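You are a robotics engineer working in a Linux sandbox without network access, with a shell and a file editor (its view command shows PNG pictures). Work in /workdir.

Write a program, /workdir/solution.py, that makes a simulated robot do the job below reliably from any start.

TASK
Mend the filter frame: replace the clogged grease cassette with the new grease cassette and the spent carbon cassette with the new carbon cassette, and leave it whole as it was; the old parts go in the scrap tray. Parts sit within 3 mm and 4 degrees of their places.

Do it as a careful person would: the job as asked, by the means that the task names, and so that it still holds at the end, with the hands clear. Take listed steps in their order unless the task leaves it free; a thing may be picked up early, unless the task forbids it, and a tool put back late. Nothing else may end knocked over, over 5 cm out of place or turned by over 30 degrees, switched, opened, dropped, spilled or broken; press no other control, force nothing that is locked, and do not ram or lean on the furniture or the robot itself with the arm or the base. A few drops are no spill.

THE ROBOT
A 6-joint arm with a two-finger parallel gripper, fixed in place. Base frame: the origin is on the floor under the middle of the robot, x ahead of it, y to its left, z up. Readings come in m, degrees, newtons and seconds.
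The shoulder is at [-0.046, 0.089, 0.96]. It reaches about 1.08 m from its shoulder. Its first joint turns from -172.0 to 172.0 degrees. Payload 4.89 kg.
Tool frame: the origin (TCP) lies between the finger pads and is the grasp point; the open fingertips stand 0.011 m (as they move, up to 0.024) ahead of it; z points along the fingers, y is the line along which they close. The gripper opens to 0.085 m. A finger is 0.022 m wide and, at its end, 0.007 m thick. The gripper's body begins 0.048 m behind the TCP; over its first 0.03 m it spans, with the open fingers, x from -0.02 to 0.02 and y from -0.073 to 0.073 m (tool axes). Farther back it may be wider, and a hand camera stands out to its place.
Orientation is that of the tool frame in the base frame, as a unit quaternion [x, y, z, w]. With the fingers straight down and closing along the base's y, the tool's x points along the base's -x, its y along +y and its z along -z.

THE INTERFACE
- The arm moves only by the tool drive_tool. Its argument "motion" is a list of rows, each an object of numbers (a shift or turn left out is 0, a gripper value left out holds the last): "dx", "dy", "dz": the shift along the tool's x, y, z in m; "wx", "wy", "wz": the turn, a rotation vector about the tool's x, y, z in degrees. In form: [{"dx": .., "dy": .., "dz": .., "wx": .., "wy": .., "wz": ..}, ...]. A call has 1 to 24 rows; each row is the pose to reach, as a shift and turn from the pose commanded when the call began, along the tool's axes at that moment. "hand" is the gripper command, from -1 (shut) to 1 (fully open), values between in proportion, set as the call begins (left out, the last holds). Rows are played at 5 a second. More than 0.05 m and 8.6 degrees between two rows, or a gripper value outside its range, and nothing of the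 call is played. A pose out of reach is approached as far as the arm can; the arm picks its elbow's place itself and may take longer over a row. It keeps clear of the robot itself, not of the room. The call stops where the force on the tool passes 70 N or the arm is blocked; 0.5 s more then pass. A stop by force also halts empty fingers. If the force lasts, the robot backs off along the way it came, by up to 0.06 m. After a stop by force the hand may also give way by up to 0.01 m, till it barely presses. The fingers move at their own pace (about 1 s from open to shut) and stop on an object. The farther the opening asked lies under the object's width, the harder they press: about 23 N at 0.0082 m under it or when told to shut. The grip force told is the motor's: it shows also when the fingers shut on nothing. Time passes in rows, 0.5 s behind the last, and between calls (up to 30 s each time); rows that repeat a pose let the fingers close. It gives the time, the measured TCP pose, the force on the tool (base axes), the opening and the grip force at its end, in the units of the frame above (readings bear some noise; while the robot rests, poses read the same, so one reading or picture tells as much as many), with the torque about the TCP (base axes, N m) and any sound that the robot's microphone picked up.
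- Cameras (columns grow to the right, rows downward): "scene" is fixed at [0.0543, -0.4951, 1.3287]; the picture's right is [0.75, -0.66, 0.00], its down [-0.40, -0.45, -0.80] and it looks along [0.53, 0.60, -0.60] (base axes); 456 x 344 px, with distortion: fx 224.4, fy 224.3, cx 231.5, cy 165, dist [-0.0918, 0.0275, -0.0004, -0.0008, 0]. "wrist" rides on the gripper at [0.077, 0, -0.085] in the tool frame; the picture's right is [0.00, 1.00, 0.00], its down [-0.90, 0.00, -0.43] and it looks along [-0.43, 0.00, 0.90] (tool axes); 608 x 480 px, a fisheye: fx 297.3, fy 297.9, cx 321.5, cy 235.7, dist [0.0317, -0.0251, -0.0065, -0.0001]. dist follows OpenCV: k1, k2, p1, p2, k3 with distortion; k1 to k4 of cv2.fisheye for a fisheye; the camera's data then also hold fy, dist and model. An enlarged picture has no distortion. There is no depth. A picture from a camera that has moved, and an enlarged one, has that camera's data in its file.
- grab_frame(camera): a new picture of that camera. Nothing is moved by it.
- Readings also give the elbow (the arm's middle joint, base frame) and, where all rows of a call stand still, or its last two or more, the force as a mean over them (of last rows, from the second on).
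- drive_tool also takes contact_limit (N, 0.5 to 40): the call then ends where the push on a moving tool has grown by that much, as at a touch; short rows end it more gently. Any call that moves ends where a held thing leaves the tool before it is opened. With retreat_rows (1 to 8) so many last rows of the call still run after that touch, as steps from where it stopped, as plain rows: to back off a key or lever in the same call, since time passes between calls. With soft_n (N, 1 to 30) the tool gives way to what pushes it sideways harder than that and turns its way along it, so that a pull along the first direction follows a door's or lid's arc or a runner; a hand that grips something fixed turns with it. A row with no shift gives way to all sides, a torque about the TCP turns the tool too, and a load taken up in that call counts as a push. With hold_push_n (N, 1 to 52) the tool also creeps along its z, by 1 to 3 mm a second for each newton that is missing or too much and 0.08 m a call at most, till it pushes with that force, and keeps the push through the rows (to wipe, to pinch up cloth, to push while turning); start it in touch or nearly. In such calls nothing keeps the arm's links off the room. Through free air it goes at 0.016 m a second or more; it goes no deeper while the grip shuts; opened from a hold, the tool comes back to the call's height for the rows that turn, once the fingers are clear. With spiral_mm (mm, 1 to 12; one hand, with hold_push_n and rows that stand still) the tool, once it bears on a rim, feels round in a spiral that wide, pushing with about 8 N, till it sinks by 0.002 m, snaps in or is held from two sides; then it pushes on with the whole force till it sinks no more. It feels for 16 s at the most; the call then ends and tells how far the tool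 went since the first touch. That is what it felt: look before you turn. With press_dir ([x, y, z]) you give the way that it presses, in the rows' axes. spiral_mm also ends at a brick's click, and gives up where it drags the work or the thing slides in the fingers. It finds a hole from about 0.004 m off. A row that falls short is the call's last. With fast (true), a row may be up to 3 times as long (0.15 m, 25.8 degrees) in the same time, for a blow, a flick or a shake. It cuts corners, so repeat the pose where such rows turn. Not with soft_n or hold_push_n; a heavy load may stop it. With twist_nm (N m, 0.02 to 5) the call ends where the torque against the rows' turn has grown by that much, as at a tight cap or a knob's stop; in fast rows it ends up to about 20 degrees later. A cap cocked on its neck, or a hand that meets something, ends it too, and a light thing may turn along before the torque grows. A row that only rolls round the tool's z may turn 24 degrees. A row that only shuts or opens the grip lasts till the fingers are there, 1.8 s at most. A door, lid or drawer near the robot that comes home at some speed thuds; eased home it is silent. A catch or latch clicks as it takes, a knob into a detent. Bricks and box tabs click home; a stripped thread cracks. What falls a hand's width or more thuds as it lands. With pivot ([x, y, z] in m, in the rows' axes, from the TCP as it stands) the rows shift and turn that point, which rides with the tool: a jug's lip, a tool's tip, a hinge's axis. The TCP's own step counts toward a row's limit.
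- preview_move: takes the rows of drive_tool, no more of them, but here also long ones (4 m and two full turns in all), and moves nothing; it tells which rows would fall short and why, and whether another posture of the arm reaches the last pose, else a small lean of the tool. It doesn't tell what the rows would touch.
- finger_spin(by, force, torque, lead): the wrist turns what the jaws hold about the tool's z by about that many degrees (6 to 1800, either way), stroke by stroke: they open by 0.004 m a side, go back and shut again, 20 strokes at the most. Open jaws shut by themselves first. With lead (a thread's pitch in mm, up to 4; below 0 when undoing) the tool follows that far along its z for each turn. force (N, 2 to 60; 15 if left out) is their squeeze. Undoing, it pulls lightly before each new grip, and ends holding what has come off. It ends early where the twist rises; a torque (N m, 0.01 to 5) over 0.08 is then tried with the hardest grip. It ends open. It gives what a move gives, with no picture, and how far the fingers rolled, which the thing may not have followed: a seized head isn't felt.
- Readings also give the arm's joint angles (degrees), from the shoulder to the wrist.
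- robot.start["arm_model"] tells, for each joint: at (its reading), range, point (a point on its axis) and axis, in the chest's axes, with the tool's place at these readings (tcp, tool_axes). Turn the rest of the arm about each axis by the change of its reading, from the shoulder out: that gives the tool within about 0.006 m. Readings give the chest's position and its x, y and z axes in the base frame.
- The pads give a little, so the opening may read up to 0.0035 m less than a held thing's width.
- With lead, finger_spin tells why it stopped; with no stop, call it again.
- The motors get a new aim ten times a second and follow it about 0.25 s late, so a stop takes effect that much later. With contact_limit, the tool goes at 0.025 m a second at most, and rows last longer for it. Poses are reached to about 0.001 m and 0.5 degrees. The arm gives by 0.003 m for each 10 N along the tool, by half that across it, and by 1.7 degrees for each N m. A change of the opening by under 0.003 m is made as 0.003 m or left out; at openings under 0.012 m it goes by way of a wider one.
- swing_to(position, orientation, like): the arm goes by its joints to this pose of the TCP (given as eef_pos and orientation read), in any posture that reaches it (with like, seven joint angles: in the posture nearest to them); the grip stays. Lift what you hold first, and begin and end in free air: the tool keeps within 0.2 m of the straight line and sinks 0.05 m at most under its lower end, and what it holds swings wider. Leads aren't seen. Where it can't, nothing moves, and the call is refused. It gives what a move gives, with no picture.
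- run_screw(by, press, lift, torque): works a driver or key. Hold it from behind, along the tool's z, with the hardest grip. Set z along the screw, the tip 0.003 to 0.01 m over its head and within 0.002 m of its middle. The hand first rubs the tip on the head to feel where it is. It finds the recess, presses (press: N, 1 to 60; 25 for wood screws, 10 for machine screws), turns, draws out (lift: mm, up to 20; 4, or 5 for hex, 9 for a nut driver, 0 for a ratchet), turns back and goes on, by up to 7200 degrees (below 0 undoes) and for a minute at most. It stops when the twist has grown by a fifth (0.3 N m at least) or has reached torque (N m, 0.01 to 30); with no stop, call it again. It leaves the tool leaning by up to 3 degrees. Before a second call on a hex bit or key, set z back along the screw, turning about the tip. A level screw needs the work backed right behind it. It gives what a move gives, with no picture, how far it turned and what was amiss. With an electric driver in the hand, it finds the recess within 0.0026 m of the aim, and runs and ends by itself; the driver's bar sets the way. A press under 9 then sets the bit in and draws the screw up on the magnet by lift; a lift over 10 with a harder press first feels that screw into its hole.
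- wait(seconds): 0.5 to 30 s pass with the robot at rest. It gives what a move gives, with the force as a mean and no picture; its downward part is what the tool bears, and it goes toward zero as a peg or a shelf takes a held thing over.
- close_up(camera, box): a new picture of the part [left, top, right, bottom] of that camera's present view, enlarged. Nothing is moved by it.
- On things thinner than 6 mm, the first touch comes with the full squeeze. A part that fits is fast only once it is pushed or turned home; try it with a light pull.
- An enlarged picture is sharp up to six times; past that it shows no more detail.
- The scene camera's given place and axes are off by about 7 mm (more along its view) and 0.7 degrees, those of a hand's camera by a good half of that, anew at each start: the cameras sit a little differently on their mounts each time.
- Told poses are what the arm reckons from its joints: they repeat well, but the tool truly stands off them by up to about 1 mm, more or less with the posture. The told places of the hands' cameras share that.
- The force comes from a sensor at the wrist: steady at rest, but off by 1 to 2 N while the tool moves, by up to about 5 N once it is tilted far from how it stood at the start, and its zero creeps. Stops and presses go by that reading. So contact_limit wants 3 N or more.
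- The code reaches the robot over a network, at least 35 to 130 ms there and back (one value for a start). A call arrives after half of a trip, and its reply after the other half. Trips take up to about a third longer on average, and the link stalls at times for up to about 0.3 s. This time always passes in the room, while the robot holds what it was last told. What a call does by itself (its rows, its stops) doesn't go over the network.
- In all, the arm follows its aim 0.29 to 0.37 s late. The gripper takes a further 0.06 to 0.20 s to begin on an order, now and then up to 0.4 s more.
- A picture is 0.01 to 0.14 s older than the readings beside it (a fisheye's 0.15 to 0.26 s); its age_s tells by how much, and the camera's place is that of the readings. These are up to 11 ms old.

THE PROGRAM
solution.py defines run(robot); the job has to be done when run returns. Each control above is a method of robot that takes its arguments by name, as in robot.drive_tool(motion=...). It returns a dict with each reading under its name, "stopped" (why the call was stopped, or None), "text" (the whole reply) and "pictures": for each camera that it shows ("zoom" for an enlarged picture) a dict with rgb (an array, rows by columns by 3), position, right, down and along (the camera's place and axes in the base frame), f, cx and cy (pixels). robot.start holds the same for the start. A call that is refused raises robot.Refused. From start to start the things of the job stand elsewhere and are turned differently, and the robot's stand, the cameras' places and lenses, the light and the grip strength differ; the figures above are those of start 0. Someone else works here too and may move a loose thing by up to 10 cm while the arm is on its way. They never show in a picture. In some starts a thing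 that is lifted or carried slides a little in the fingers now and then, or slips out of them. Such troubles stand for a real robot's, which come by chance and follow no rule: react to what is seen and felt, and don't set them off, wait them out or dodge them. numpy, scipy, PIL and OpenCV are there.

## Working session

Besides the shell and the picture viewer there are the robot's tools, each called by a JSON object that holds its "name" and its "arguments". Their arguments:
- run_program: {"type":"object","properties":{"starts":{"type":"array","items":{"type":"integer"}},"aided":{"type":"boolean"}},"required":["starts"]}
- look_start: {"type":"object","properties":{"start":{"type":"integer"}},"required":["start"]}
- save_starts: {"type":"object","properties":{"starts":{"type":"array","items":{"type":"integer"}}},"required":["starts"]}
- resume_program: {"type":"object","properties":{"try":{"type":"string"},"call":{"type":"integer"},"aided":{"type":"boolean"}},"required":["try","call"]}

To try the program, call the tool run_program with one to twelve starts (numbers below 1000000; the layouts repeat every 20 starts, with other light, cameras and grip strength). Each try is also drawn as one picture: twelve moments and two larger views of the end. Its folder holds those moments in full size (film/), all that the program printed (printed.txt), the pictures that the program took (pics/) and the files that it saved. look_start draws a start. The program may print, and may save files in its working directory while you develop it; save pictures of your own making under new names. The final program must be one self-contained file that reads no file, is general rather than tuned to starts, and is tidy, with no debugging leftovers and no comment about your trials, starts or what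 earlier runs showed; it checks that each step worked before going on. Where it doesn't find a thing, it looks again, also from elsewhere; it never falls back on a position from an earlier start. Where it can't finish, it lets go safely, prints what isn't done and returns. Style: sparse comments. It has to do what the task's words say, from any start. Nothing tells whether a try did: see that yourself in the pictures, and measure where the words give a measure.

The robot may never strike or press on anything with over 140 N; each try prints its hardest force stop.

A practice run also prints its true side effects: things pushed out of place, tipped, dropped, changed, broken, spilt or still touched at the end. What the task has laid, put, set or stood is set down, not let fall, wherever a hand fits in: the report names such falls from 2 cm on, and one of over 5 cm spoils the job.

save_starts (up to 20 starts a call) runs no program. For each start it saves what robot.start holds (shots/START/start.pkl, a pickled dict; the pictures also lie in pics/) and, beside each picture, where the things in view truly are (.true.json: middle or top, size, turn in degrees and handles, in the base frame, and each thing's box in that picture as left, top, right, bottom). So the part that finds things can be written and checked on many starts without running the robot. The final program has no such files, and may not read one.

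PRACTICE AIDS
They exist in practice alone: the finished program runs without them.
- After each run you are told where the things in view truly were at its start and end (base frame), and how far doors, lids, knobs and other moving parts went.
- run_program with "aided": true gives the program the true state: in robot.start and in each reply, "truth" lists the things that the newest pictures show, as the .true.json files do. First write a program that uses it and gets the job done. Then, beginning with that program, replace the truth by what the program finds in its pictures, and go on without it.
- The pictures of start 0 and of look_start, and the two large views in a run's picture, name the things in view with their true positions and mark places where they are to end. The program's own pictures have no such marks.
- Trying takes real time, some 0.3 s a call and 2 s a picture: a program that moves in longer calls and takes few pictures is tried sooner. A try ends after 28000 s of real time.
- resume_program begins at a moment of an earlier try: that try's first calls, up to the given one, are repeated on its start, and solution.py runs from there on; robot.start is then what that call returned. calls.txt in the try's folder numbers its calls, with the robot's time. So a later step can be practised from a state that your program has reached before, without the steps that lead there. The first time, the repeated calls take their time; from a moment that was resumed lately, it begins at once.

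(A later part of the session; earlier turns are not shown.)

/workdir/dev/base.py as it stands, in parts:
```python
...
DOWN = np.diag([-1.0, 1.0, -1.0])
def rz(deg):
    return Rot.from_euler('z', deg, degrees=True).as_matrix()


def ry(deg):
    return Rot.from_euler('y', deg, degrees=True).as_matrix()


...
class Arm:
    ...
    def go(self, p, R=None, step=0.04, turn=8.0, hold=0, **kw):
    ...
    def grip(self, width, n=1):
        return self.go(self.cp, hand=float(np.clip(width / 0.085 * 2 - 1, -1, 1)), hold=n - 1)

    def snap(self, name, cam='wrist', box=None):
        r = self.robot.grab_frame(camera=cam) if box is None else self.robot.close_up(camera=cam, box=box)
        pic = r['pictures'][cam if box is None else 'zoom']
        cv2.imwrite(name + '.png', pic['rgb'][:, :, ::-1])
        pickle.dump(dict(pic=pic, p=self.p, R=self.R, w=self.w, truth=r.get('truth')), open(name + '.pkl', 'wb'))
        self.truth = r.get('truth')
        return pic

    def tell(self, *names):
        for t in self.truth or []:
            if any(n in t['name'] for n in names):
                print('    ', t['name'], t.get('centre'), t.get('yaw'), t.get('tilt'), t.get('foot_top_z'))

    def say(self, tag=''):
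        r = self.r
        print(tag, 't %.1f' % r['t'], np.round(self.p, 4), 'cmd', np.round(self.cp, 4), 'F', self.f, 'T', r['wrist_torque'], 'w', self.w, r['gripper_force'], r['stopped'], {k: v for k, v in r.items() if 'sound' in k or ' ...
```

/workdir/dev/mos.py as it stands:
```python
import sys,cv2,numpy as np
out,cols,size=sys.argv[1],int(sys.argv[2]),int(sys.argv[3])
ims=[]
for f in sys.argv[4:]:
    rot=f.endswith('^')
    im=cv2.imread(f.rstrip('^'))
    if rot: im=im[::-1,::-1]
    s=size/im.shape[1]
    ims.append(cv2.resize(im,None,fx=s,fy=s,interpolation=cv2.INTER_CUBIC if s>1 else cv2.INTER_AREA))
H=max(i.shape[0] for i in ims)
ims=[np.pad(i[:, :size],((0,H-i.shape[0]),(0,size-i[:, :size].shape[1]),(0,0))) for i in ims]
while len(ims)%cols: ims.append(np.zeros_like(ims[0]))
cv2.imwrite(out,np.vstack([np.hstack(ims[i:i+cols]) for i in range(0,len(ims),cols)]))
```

{"name": "run_program", "arguments": {"starts": [17], "aided": true}}

```text
start 17: the program ran to its end; ended at 44 s after 41 calls; force stops 0; side effects: fp wire0 is still touched; picture: runs/005_start17/film.png
truly, at the start (base frame, m): filter frame middle [0.624, 0.247, 0.792], turned -90.0 degrees; new grease cassette middle [0.587, -0.066, 0.771], turned -90.0 degrees; new carbon cassette middle [0.823, -0.121, 0.767], turned 8.0 degrees; backing grid middle [0.618, 0.312, 0.779], turned -90.0 degrees; backing grid middle [0.618, 0.182, 0.779], turned -90.0 degrees; wire retainer middle [0.608, 0.312, 0.795], turned -90.0 degrees; wire retainer middle [0.608, 0.182, 0.795], turned -90.0 degrees; clogged grease cassette middle [0.608, 0.247, 0.775], turned -90.0 degrees; spent carbon cassette middle [0.618, 0.247, 0.776], turned -90.0 degrees; scrap top [0.692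, 0.544, 0.756], turned -90.0 degrees; brown work board middle [0.692, 0.239, 0.746], turned -90.0 degrees
truly, at the end (base frame, m): filter frame middle [0.624, 0.247, 0.792], turned -90.0 degrees; new grease cassette middle [0.587, -0.066, 0.771], turned -90.0 degrees; new carbon cassette middle [0.823, -0.121, 0.767], turned 8.0 degrees; backing grid middle [0.618, 0.312, 0.779], turned -90.0 degrees; backing grid middle [0.618, 0.182, 0.779], turned -90.0 degrees; wire retainer middle [0.608, 0.312, 0.795], turned -90.0 degrees; wire retainer middle [0.608, 0.182, 0.795], turned -90.0 degrees; clogged grease cassette middle [0.608, 0.247, 0.775], turned -90.0 degrees; spent carbon cassette middle [0.618, 0.247, 0.776], turned -90.0 degrees; brown work board middle [0.692, 0.239, 0.746], turned -90.0 degrees; scrap tray middle [0.692, 0.544, 0.772], turned -90.0 degrees; leaflet middle [1.013, 0.216, 0.873], turned -91.0 degrees
   wire retainer [0.608, 0.182, 0.795] -90.0 0 [0.773, 0.816]
up t 28.0 [0.6079 0.312  0.8645] cmd [0.608 0.312 0.864] F [ 0.2  0.1 -0.6] T [-0.02, 0.03, 0.01] w 0.012 25.8 None 
     filter frame [0.624, 0.247, 0.792] -90.0 0 [0.752, 0.831]
     wire retainer [0.608, 0.312, 0.841] -90.0 0 [0.819, 0.862]
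     wire retainer [0.608, 0.182, 0.795] -90.0 0 [0.773, 0.816]
push t 30.2 [0.6081 0.3124 0.8251] cmd [0.608  0.312  0.8245] F [ 0.1  0.1 -0.2] T [0.0, 0.02, 0.0] w 0.0115 26.0 None 
push t 31.5 [0.6081 0.3122 0.8234] cmd [0.608 0.312 0.823] F [-0.1  0.3  0. ] T [-0.03, 0.02, 0.01] w 0.0115 25.9 None 
push t 32.8 [0.608  0.3122 0.822 ] cmd [0.608  0.312  0.8215] F [0.4 0.3 0.2] T [-0.03, 0.07, 0.02] w 0.0115 25.9 None 
push t 34.0 [0.6079 0.3122 0.8203] cmd [0.608 0.312 0.82 ] F [-0.1  0.7 -0.1] T [-0.09, 0.04, 0.02] w 0.0115 25.9 None 
push t 35.3 [0.6079 0.3121 0.8199] cmd [0.608  0.312  0.8185] F [0.5 0.5 2. ] T [-0.07, 0.12, 0.01] w 0.0115 26.0 None 
push t 36.6 [0.6079 0.3122 0.8198] cmd [0.608 0.312 0.817] F [-0.2  0.2  5. ] T [-0.04, 0.13, 0.02] w 0.0115 26.2 None 
push t 37.9 [0.608  0.3122 0.8198] cmd [0.608  0.312  0.8155] F [-1.4  0.3  9.5] T [-0.11, 0.16, 0.02] w 0.0115 25.7 None 
push t 39.2 [0.6082 0.3124 0.8195] cmd [0.608 0.312 0.814] F [-2.2  0.1 11.6] T [-0.12, 0.14, 0.01] w 0.0115 26.0 None 
push t 40.4 [0.6083 0.3124 0.8194] cmd [0.608  0.312  0.8125] F [-2.4 -0.4 14.1] T [-0.09, 0.21, 0.02] w 0.0115 25.5 None 
push t 41.7 [0.608  0.312  0.8187] cmd [0.608 0.312 0.811] F [-5.4 -1.3 16.9] T [-0.1, 0.15, 0.02] w 0.0115 26.4 None {'heard': 'snap'}
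push t 43.0 [0.608  0.312  0.8186] cmd [0.608  0.312  0.8095] F [-4.3 -1.3 18.3] T [-0.06, 0.16, 0.01] w 0.0115 25.7 None 
push t 44.3 [0.6079 0.3124 0.8177] cmd [0.608 0.312 0.808] F [-5.2 -1.8 22.1] T [0.0, 0.17, 0.0] w 0.0115 25.5 None 
t: 44.3
eef_pos: [0.6079, 0.3124, 0.8177]
orientation: [-0.706, 0.708, 0.0, 0.004]
force: [-5.2, -1.8, 22.1]
mean force: [-5.03, -1.4, 21.97]
wrist_torque: [0.0, 0.17, 0.0]
width: 0.0115
gripper_force: 25.5
joint angles: [17.3, 31.8, 0.0, 100.2, 132.4, 89.8, -72.5]
elbow: [0.2721, 0.0732, 1.321]
joints allow a turn about the tool's z of: [240.0, -100.0]
chest position: [-0.0005, -0.0002, 0.9599]
chest axes: [[1.0, 0.0, 0.0006], [0.0, 1.0, 0.0003], [-0.0006, -0.0003, 1.0]]
     filter frame [0.624, 0.247, 0.792] -90.0 0 [0.752, 0.831]
     wire retainer [0.608, 0.312, 0.795] -90.0 0 [0.773, 0.816]
     wire retainer [0.608, 0.182, 0.795] -90.0 0 [0.773, 0.816]
```

```bash
cd /workdir; R=runs/005_start17; head -48 $R/printed.txt | cut -c1-170; python3 dev/mos.py pics/m1.png 3 608 $R/over0.png $R/over1.png $R/gz.png $R/cz.png $R/r1.png $R/r3.png
```

```text
at t 14.8 [0.6085 0.312  0.8186] cmd [0.608 0.312 0.818] F [-0.2  0.3  0.5] T [-0.06, -0.02, 0.0] w 0.038 0.1 None 
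grip t 16.3 [0.6077 0.3121 0.8184] cmd [0.608 0.312 0.818] F [-2.7  0.1  0.2] T [0.01, 0.05, 0.01] w 0.012 26.0 None 
t: 16.3
eef_pos: [0.6077, 0.3121, 0.8184]
orientation: [-0.706, 0.708, 0.001, 0.002]
force: [-2.7, 0.1, 0.2]
mean force: [-1.35, 0.26, 0.23]
wrist_torque: [0.01, 0.05, 0.01]
width: 0.012
gripper_force: 26.0
joint angles: [17.3, 31.7, 0.0, 100.1, 132.0, 89.8, -72.6]
elbow: [0.2709, 0.0731, 1.322]
joints allow a turn about the tool's z of: [240.0, -100.0]
chest position: [-0.0001, -0.0, 0.9599]
chest axes: [[1.0, 0.0, 0.0001], [0.0, 1.0, 0.0], [-0.0001, 0.0, 1.0]]
pull t 17.7 [0.6079 0.3124 0.8202] cmd [0.608 0.312 0.82 ] F [-0.2 -0.3 -0.8] T [0.04, -0.01, 0.02] w 0.012 25.6 None {'heard': 'pop'}
pull t 18.9 [0.608  0.3122 0.8222] cmd [0.608 0.312 0.822] F [ 0.  -0.2 -0.6] T [0.02, 0.01, 0.0] w 0.012 25.5 None 
pull t 20.2 [0.608  0.3123 0.8244] cmd [0.608 0.312 0.824] F [ 0.   0.  -0.9] T [0.01, 0.0, 0.0] w 0.012 25.3 None 
pull t 21.5 [0.6081 0.3122 0.8263] cmd [0.608 0.312 0.826] F [ 0.1  0.  -0.9] T [0.01, 0.04, 0.01] w 0.012 25.7 None 
     filter frame [0.624, 0.247, 0.792] -90.0 0 [0.752, 0.831]
     wire retainer [0.608, 0.312, 0.802] -90.0 0 [0.781, 0.824]
     wire retainer [0.608, 0.182, 0.795] -90.0 0 [0.773, 0.816]
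pull t 22.8 [0.6079 0.3121 0.8281] cmd [0.608 0.312 0.828] F [ 0.1 -0.1 -0.6] T [0.05, 0.04, -0.01] w 0.012 26.3 None 
pull t 24.1 [0.6082 0.3122 0.8301] cmd [0.608 0.312 0.83 ] F [-0.1 -0.1 -0.8] T [0.03, 0.01, 0.0] w 0.012 26.1 None 
pull t 25.4 [0.608  0.3123 0.8321] cmd [0.608 0.312 0.832] F [ 0.1  0.1 -0.8] T [0.01, 0.04, -0.01] w 0.012 25.7 None 
pull t 26.7 [0.6081 0.3121 0.8341] cmd [0.608 0.312 0.834] F [-0.1  0.1 -0.6] T [0.0, -0.01, -0.01] w 0.012 25.8 None 
     filter frame [0.624, 0.247, 0.792] -90.0 0 [0.752, 0.831]
     wire retainer [0.608, 0.312, 0.81] -90.0 0 [0.789, 0.832]
     wire retainer [0.608, 0.182, 0.795] -90.0 0 [0.773, 0.816]
up t 28.0 [0.6079 0.312  0.8645] cmd [0.608 0.312 0.864] F [ 0.2  0.1 -0.6] T [-0.02, 0.03, 0.01] w 0.012 25.8 None 
     filter frame [0.624, 0.247, 0.792] -90.0 0 [0.752, 0.831]
     wire retainer [0.608, 0.312, 0.841] -90.0 0 [0.819, 0.862]
     wire retainer [0.608, 0.182, 0.795] -90.0 0 [0.773, 0.816]
push t 30.2 [0.6081 0.3124 0.8251] cmd [0.608  0.312  0.8245] F [ 0.1  0.1 -0.2] T [0.0, 0.02, 0.0] w 0.0115 26.0 None 
push t 31.5 [0.6081 0.3122 0.8234] cmd [0.608 0.312 0.823] F [-0.1  0.3  0. ] T [-0.03, 0.02, 0.01] w 0.0115 25.9 None 
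push t 32.8 [0.608  0.3122 0.822 ] cmd [0.608  0.312  0.8215] F [0.4 0.3 0.2] T [-0.03, 0.07, 0.02] w 0.0115 25.9 None 
push t 34.0 [0.6079 0.3122 0.8203] cmd [0.608 0.312 0.82 ] F [-0.1  0.7 -0.1] T [-0.09, 0.04, 0.02] w 0.0115 25.9 None 
push t 35.3 [0.6079 0.3121 0.8199] cmd [0.608  0.312  0.8185] F [0.5 0.5 2. ] T [-0.07, 0.12, 0.01] w 0.0115 26.0 None 
push t 36.6 [0.6079 0.3122 0.8198] cmd [0.608 0.312 0.817] F [-0.2  0.2  5. ] T [-0.04, 0.13, 0.02] w 0.0115 26.2 None 
push t 37.9 [0.608  0.3122 0.8198] cmd [0.608  0.312  0.8155] F [-1.4  0.3  9.5] T [-0.11, 0.16, 0.02] w 0.0115 25.7 None 
push t 39.2 [0.6082 0.3124 0.8195] cmd [0.608 0.312 0.814] F [-2.2  0.1 11.6] T [-0.12, 0.14, 0.01] w 0.0115 26.0 None 
push t 40.4 [0.6083 0.3124 0.8194] cmd [0.608  0.312  0.8125] F [-2.4 -0.4 14.1] T [-0.09, 0.21, 0.02] w 0.0115 25.5 None 
push t 41.7 [0.608  0.312  0.8187] cmd [0.608 0.312 0.811] F [-5.4 -1.3 16.9] T [-0.1, 0.15, 0.02] w 0.0115 26.4 None {'heard': 'snap'}
push t 43.0 [0.608  0.312  0.8186] cmd [0.608  0.312  0.8095] F [-4.3 -1.3 18.3] T [-0.06, 0.16, 0.01] w 0.0115 25.7 None 
push t 44.3 [0.6079 0.3124 0.8177] cmd [0.608 0.312 0.808] F [-5.2 -1.8 22.1] T [0.0, 0.17, 0.0] w 0.0115 25.5 None 
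t: 44.3
eef_pos: [0.6079, 0.3124, 0.8177]
orientation: [-0.706, 0.708, 0.0, 0.004]
```

View /workdir/pics/m1.png

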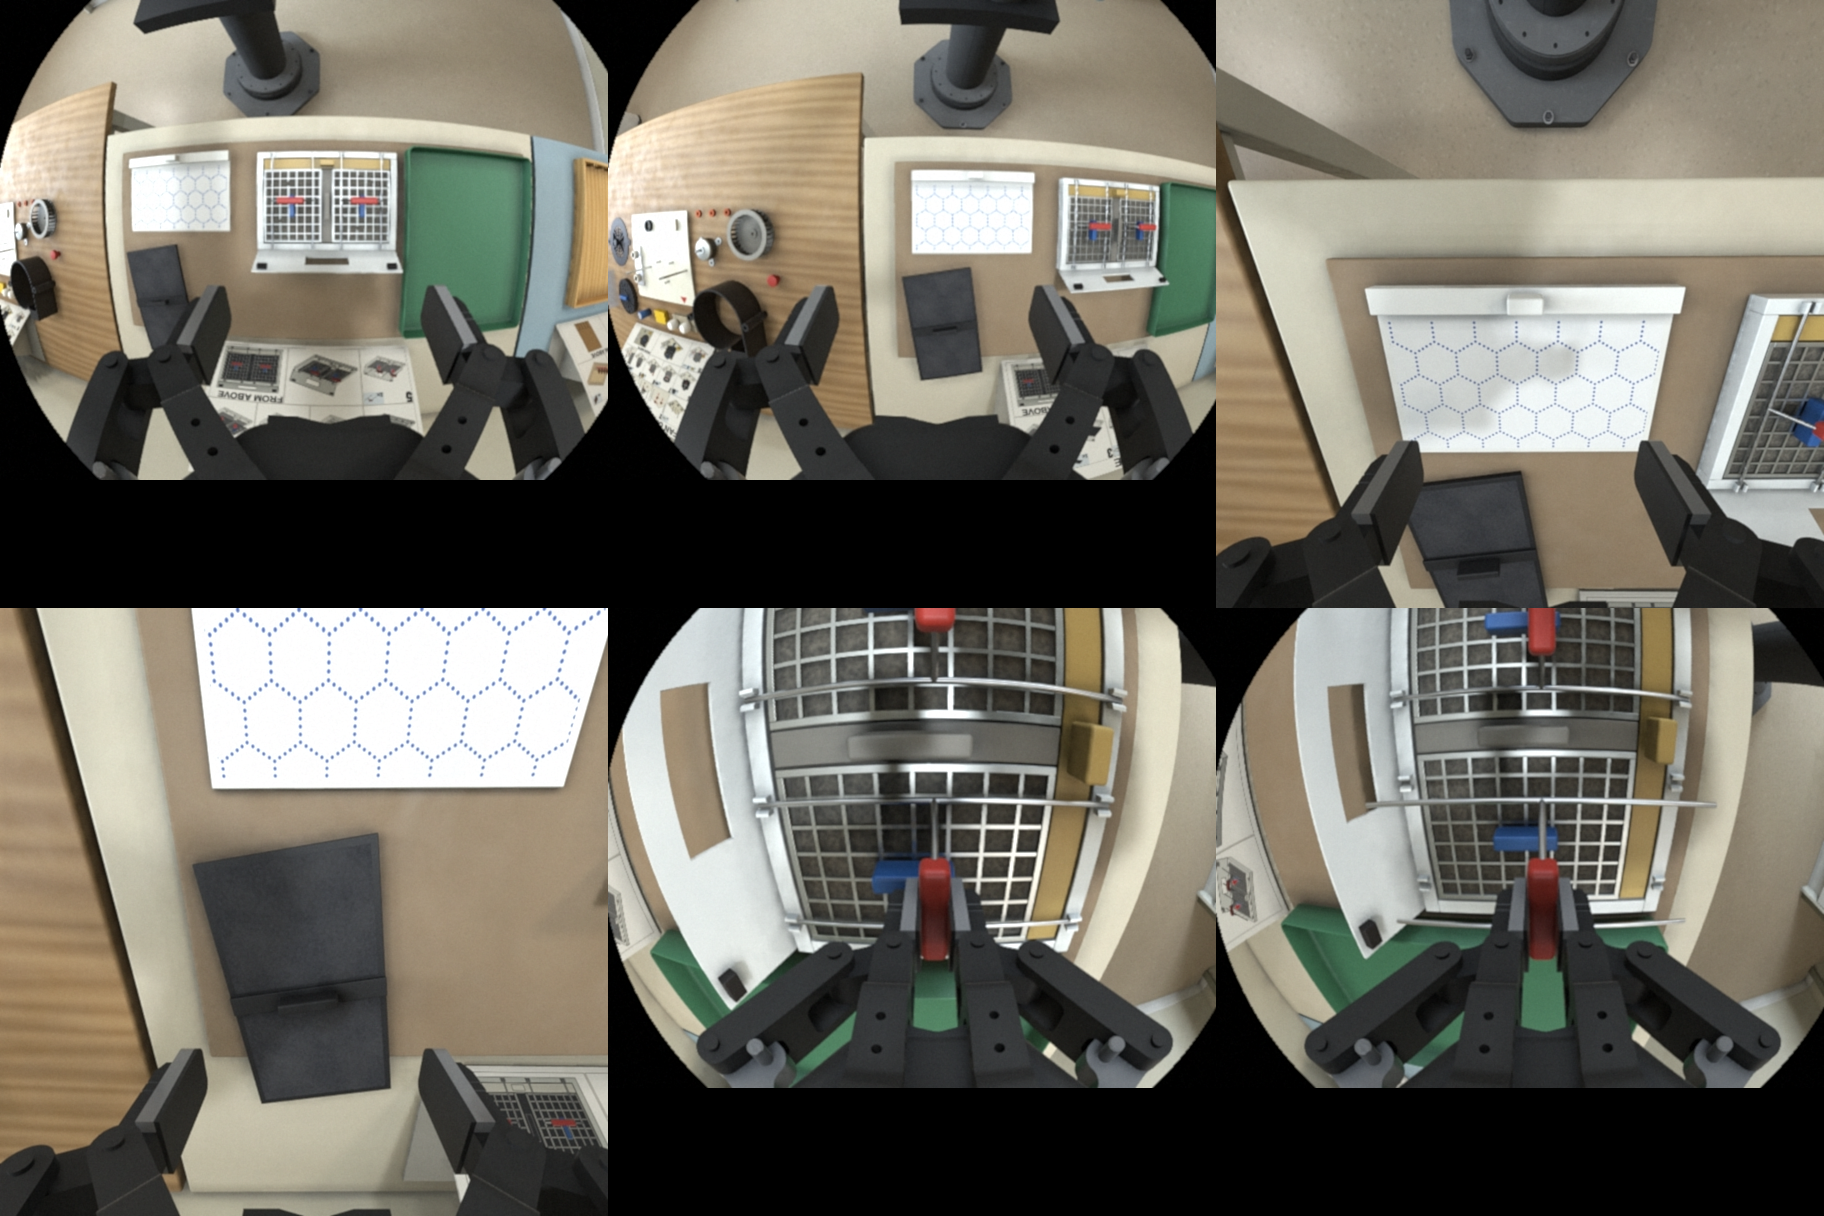

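```bash
cd /workdir; cat > dev/cam.py <<'E'
import numpy as np, cv2, pickle
def load(f): return pickle.load(open(f,'rb'))
def project(pic,P):
    M=np.array([pic['right'],pic['down'],pic['along']])
    q=(P-pic['position'])@M.T
    x,y,z=q[...,0],q[...,1],q[...,2]
    m=pic.get('model'); k=pic.get('dist')
    if m=='fisheye':
        r=np.hypot(x,y)+1e-12; t=np.arctan2(r,z); t2=t*t
        s=t*(1+t2*(k[0]+t2*(k[1]+t2*(k[2]+t2*k[3]))))/r
        a,b=x*s,y*s; a=np.where(t<1.2,a,-99)
    else:
        a,b=x/z,y/z
        if m=='radial':
            r2=a*a+b*b; s=1+r2*(k[0]+r2*(k[1]+r2*k[4]))
            a,b=a*s+2*k[2]*a*b+k[3]*(r2+2*a*a),b*s+k[2]*(r2+2*b*b)+2*k[3]*a*b
        a=np.where(z>0,a,-99)
    return np.stack([pic['cx']+pic['f']*a,pic['cy']+pic.get('fy',pic['f'])*b],-1)
def ortho(pic,z,x0,x1,y0,y1,res):
    X,Y=np.meshgrid(np.arange(x1,x0,-res),np.arange(y1,y0,-res),indexing='ij')
    uv=project(pic,np.stack([X,Y,np.full_like(X,z)],-1)).astype(np.float32)
    return cv2.remap(pic['rgb'],uv[...,0],uv[...,1],cv2.INTER_LINEAR)
E
python3 - <<'E'
import sys; sys.path.insert(0,'/workdir/dev')
from cam import *
R='/workdir/runs/005_start17/'
for n in('g','gz'):
    d=load(R+n+'.pkl'); print({k:v for k,v in d['pic'].items() if k!='rgb'},d['p'])
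ims=[]
for n in('over0','over1'):
    im=ortho(load(R+n+'.pkl')['pic'],0.752,0.3,1.1,-0.7,0.9,0.00125)[:,:,::-1].copy()
    for x in np.arange(0.3,1.11,0.1): cv2.putText(im,'%.1f'%x,(0,int((1.1-x)/.00125)+4),0,.4,(0,0,255)); cv2.line(im,(25,int((1.1-x)/.00125)),(1280,int((1.1-x)/.00125)),(0,0,255),1)
    for y in np.arange(-0.7,0.91,0.1): cv2.putText(im,'%.1f'%y,(int((.9-y)/.00125),12),0,.4,(0,0,255)); cv2.line(im,(int((.9-y)/.00125),15),(int((.9-y)/.00125),640),(0,0,255),1)
    ims.append(im)
cv2.imwrite('/workdir/pics/m1.png',np.vstack(ims))
E
```

```text
{'position': array([ 0.4732, -0.0663,  1.0053]), 'right': array([0.0026, 1.    , 0.003 ]), 'down': array([ 0.9022, -0.0036,  0.4314]), 'along': array([ 0.4314,  0.0016, -0.9022]), 'f': 297.3, 'cx': 321.5, 'cy': 235.7, 'fy': 297.9, 'dist': array([ 0.0317, -0.0251, -0.0065, -0.0001]), 'model': 'fisheye', 'age_s': 0.196} [ 0.5508 -0.0658  0.9206]
{'position': array([ 0.4731, -0.0663,  1.005 ]), 'right': array([0.0025, 1.    , 0.003 ]), 'down': array([ 0.902 , -0.0036,  0.4317]), 'along': array([ 0.4317,  0.0016, -0.902 ]), 'f': 312.6, 'cx': 307.4, 'cy': 385.2, 'age_s': 0.199} [ 0.5508 -0.0658  0.9206]
```

View /workdir/pics/m1.png

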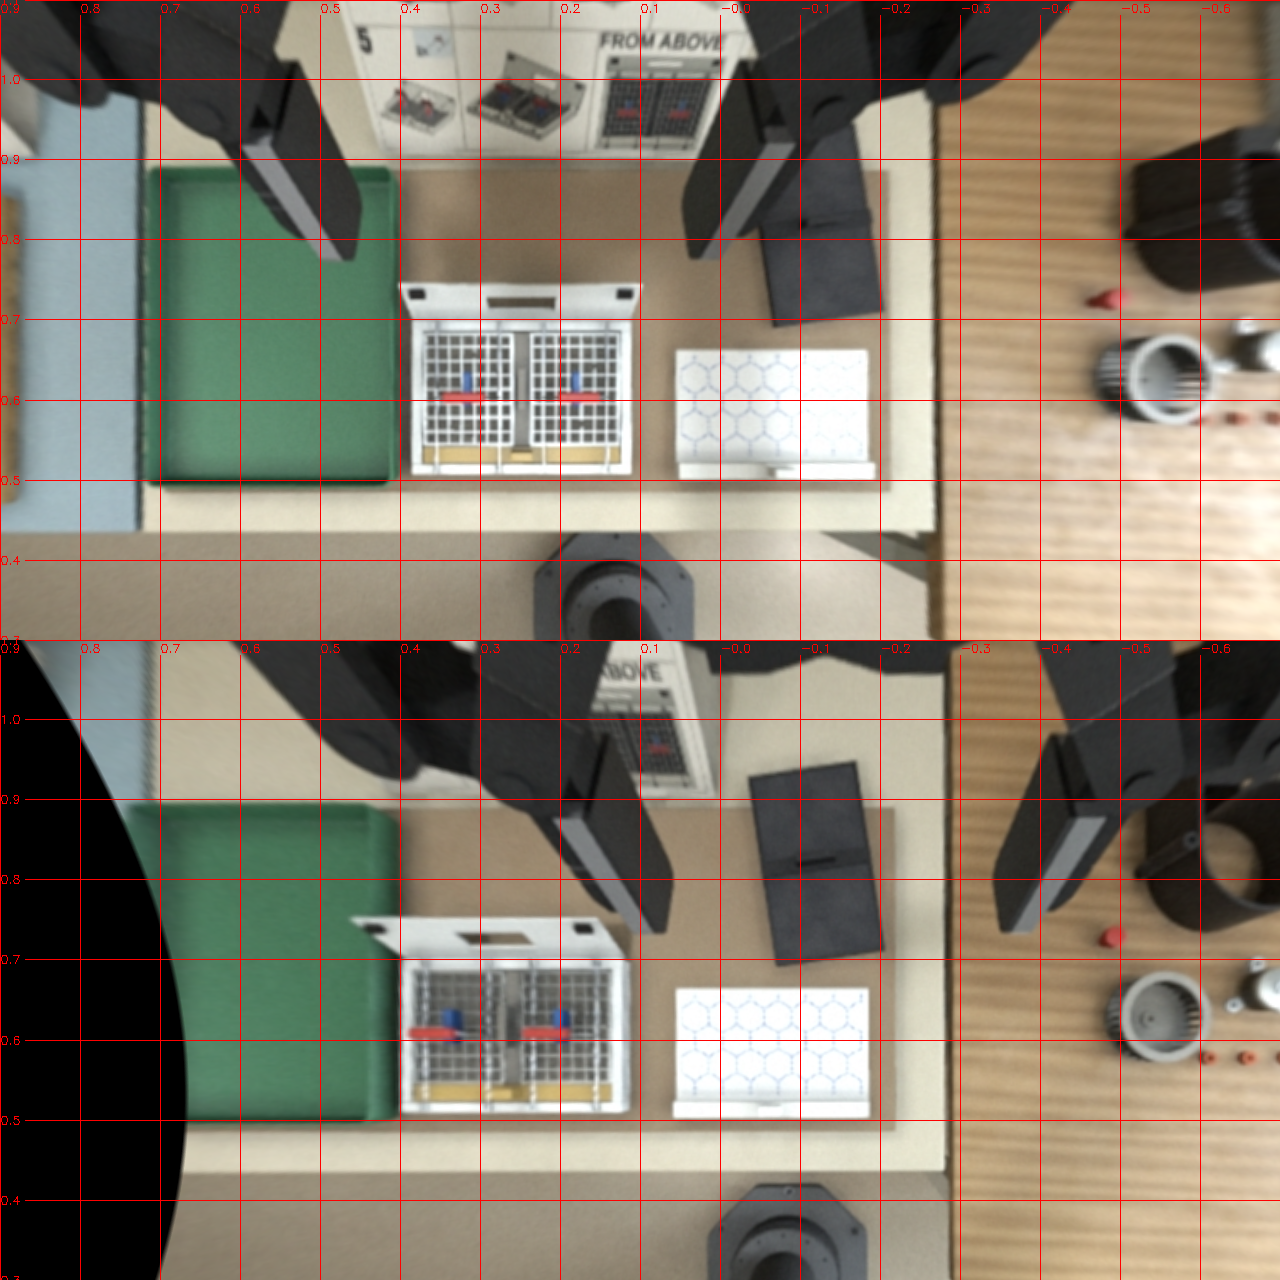

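```bash
cd /workdir; cat > dev/e4.py <<'E'

def views(a, name, P, zoom=True):
    for k, (yaw, tilt, d, h) in enumerate([(0, 25, 0.0, 0.12), (90, 0, 0.03, 0.13), (-90, 0, 0.03, 0.13), (0, -15, 0.07, 0.11)]):
        R = rz(yaw) @ ry(tilt) @ DOWN
        p = np.array([P[0], P[1], 0.76 + h]) - rz(yaw) @ [d, 0, 0]
        a.go(p, R, hand=1, hold=2)
        a.snap(f'{name}_{k}')
        if zoom:
            a.snap(f'{name}_{k}z', box=[160, 20, 480, 340])


def pick(a, name, P, yaw):
    a.go([P[0], P[1], 0.89], rz(yaw) @ DOWN, hand=-0.2)
    a.go(P, step=0.02, hold=1)
    a.say(name + ' at')
    a.grip(0)
    a.say(name + ' grip')
    a.snap(name + '_grip')
    a.go(a.cp + [0, 0, 0.03], step=0.01, hold=3)
    a.say(name + ' lift')
    a.snap(name + '_lift'); a.tell(name.split('_')[0], 'frame')
    a.go([P[0], P[1], 0.89])


def put(a, name, P, yaw, lim=4):
    a.go([P[0], P[1], 0.89], rz(yaw) @ DOWN)
    a.go([P[0], P[1], P[2] + 0.03], hold=3)
    a.say(name + ' over')
    a.snap(name + '_over'); a.tell(name.split('_')[0])
    a.go([P[0], P[1], P[2] - 0.012], step=0.003, contact_limit=lim)
    a.say(name + ' down')
    print(a.r['text'].split('\n')[:3])
    a.go(a.cp, hold=2)
    a.say(name + ' still')
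    a.grip(0.034)
    a.go([P[0], P[1], 0.89])
    a.snap(name + '_put'); a.tell(name.split('_')[0], 'frame')


def run(robot):
    a = Arm(robot)
    X, Y = 0.608, 0.247
    a.go([X, Y, 0.95], DOWN)
    views(a, 'full', [X, Y])
    pick(a, 'retainer_a', [X, Y + .065, 0.818], 90)
    put(a, 'retainer_ap', [0.42, -0.36, 0.818 - 0.033], 90)
    views(a, 'ret', [0.42, -0.36])
    pick(a, 'retainer_b', [X, Y - .065, 0.818], 90)
    put(a, 'retainer_bp', [0.42, -0.48, 0.818 - 0.033], 90)
    views(a, 'grids', [X, Y])
    pick(a, 'grid_a', [X + .01, Y + .065, 0.799], 0)
    put(a, 'grid_ap', [0.82, 0.32, 0.799 - 0.017], 0)
    pick(a, 'grid_b', [X + .01, Y - .065, 0.799], 0)
    put(a, 'grid_bp', [0.42, -0.62, 0.799 - 0.029], 0)
    views(a, 'grid', [0.42, -0.62])
    views(a, 'carb', [X, Y])
    pick(a, 'carbon_o', [X + .01, Y, 0.799], 0)
    put(a, 'carbon_op', [0.785, 0.544, 0.799 - 0.005], 0)
    views(a, 'grea', [X, Y])
    pick(a, 'grease_o', [X - .07, Y, 0.799], 90)
    put(a, 'grease_op', [0.535, 0.544, 0.799], 90)
    views(a, 'empty', [X, Y])
    views(a, 'ng', [0.587, -0.066])
    pick(a, 'grease_n', [0.587 - .07, -0.066, 0.795], 90)
    put(a, 'grease_np', [X - .07, Y, 0.799], 90)
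    views(a, 'ngin', [X, Y], False)
    views(a, 'nc', [0.823, -0.121])
    pick(a, 'carbon_n', [0.823, -0.121, 0.790], 98)
    put(a, 'carbon_np', [X + .01, Y, 0.799], 0)
    views(a, 'ncin', [X, Y], False)
    pick(a, 'grid_a2', [0.82, 0.32, 0.799 - 0.017], 0)
    put(a, 'grid_a2p', [X + .01, Y + .065, 0.799], 0)
    pick(a, 'grid_b2', [0.42, -0.62, 0.799 - 0.029], 0)
    put(a, 'grid_b2p', [X + .01, Y - .065, 0.799], 0)
    pick(a, 'retainer_a2', [0.42, -0.36, 0.818 - 0.033], 90)
    put(a, 'retainer_a2p', [X, Y + .065, 0.818], 90, 25)
    pick(a, 'retainer_b2', [0.42, -0.48, 0.818 - 0.033], 90)
    put(a, 'retainer_b2p', [X, Y - .065, 0.818], 90, 25)
    views(a, 'done', [X, Y], False)
E
cat dev/base.py dev/e4.py > solution.py
```

```text
(no output)
```

{"name": "run_program", "arguments": {"starts": [17], "aided": true}}

```text
start 17: the program ran to its end; ended at 482 s after 331 calls; force stops 0; side effects: none; picture: runs/006_start17/film.png
truly, at the start (base frame, m): filter frame middle [0.624, 0.247, 0.792], turned -90.0 degrees; new grease cassette middle [0.587, -0.066, 0.771], turned -90.0 degrees; new carbon cassette middle [0.823, -0.121, 0.767], turned 8.0 degrees; backing grid middle [0.618, 0.312, 0.779], turned -90.0 degrees; backing grid middle [0.618, 0.182, 0.779], turned -90.0 degrees; wire retainer middle [0.608, 0.312, 0.795], turned -90.0 degrees; wire retainer middle [0.608, 0.182, 0.795], turned -90.0 degrees; clogged grease cassette middle [0.608, 0.247, 0.775], turned -90.0 degrees; spent carbon cassette middle [0.618, 0.247, 0.776], turned -90.0 degrees; scrap top [0.692, 0.544, 0.756], turned -90.0 degrees; brown work board middle [0.692, 0.239, 0.746], turned -90.0 degrees
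truly, at the end (base frame, m): filter frame middle [0.624, 0.247, 0.792], turned -90.0 degrees; new grease cassette middle [0.609, 0.247, 0.784], turned -90.0 degrees; new carbon cassette middle [0.619, 0.247, 0.786], turned -90.0 degrees; backing grid middle [0.63, 0.311, 0.791], turned -90.0 degrees; wire retainer middle [0.62, 0.311, 0.804], turned -90.0 degrees; wire retainer middle [0.609, 0.182, 0.801], turned -90.0 degrees; clogged grease cassette middle [0.605, 0.545, 0.775], turned -90.0 degrees; spent carbon cassette middle [0.784, 0.546, 0.771], turned -90.0 degrees; scrap top [0.692, 0.544, 0.756], turned -90.0 degrees; brown work board middle [0.692, 0.239, 0.746], turned -90.0 degrees; scrap tray middle [0.692, 0.544, 0.772], turned -90.0 degrees
etainer [0.417, -0.36, 0.791] -90.0 0 [0.769, 0.812]
     wire retainer [0.421, -0.481, 0.761] -90.0 0 [0.739, 0.782]
retainer_a2p over t 429.1 [0.6085 0.3124 0.848 ] cmd [0.608 0.312 0.848] F [ 0.7 -0.1  0.2] T [-0.01, 0.09, 0.02] w 0.012 26.1 None 
     wire retainer [0.609, 0.311, 0.823] -90.0 0 [0.802, 0.844]
     wire retainer [0.421, -0.481, 0.761] -90.0 0 [0.739, 0.782]
retainer_a2p down t 432.3 [0.6096 0.3127 0.8286] cmd [0.6096 0.3127 0.8286] F [-0.9  0.3  3.8] T [0.01, -0.23, -0.01] w 0.0115 25.9 stopped in row 13: the force on the tool changed by as much as was asked; the commanded pose now lies on the row's line, as far along as the tool got 
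['t: 432.3', 'eef_pos: [0.6096, 0.3127, 0.8286]', 'orientation: [-0.705, 0.709, -0.004, 0.004]']
retainer_a2p still t 433.5 [0.6086 0.3125 0.8285] cmd [0.6096 0.3127 0.8286] F [0.8 0.1 2.9] T [0.09, -0.21, -0.01] w 0.0115 26.0 None 
     filter frame [0.624, 0.247, 0.792] -90.0 0 [0.752, 0.831]
     wire retainer [0.62, 0.311, 0.809] -90.0 2 [0.785, 0.833]
     wire retainer [0.421, -0.481, 0.761] -90.0 0 [0.739, 0.782]
retainer_b2 at t 443.8 [ 0.419  -0.4802  0.7873] cmd [ 0.42  -0.48   0.785] F [0.6 0.4 0.2] T [-0.08, 0.08, 0.02] w 0.0344 0.1 None 
retainer_b2 grip t 445.2 [ 0.419  -0.4802  0.7874] cmd [ 0.42  -0.48   0.785] F [0.  0.4 0.4] T [-0.08, -0.01, 0.02] w 0.012 25.5 None 
retainer_b2 lift t 447.4 [ 0.4194 -0.4803  0.8167] cmd [ 0.42  -0.48   0.815] F [ 0.6  0.4 -0.7] T [-0.07, 0.09, -0.01] w 0.012 25.3 None 
     filter frame [0.624, 0.247, 0.792] -90.0 0 [0.752, 0.831]
     wire retainer [0.62, 0.311, 0.809] -90.0 2 [0.785, 0.833]
     wire retainer [0.42, -0.481, 0.79] -90.0 0 [0.769, 0.812]
retainer_b2p over t 456.3 [0.6068 0.182  0.8474] cmd [0.608 0.182 0.848] F [ 0.4 -0.2 -0.2] T [0.03, 0.04, 0.0] w 0.012 25.9 None 
     wire retainer [0.62, 0.311, 0.809] -90.0 2 [0.785, 0.833]
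     wire retainer [0.607, 0.182, 0.821] -90.0 0 [0.799, 0.843]
retainer_b2p down t 460.0 [0.6073 0.1817 0.8129] cmd [0.608 0.182 0.806] F [-5.6 -0.4 19.6] T [-0.01, -0.21, -0.08] w 0.0124 25.4 None 
['t: 460.0', 'eef_pos: [0.6073, 0.1817, 0.8129]', 'orientation: [0.708, -0.707, 0.001, -0.001]']
retainer_b2p still t 461.3 [0.6075 0.1817 0.8126] cmd [0.608 0.182 0.806] F [-4.9 -0.2 20.2] T [-0.01, -0.2, -0.04] w 0.0128 26.0 None 
     filter frame [0.624, 0.247, 0.792] -90.0 0 [0.752, 0.831]
     wire retainer [0.62, 0.311, 0.804] -90.0 6 [0.772, 0.835]
     wire retainer [0.609, 0.182, 0.801] -90.0 4 [0.773, 0.83]
```

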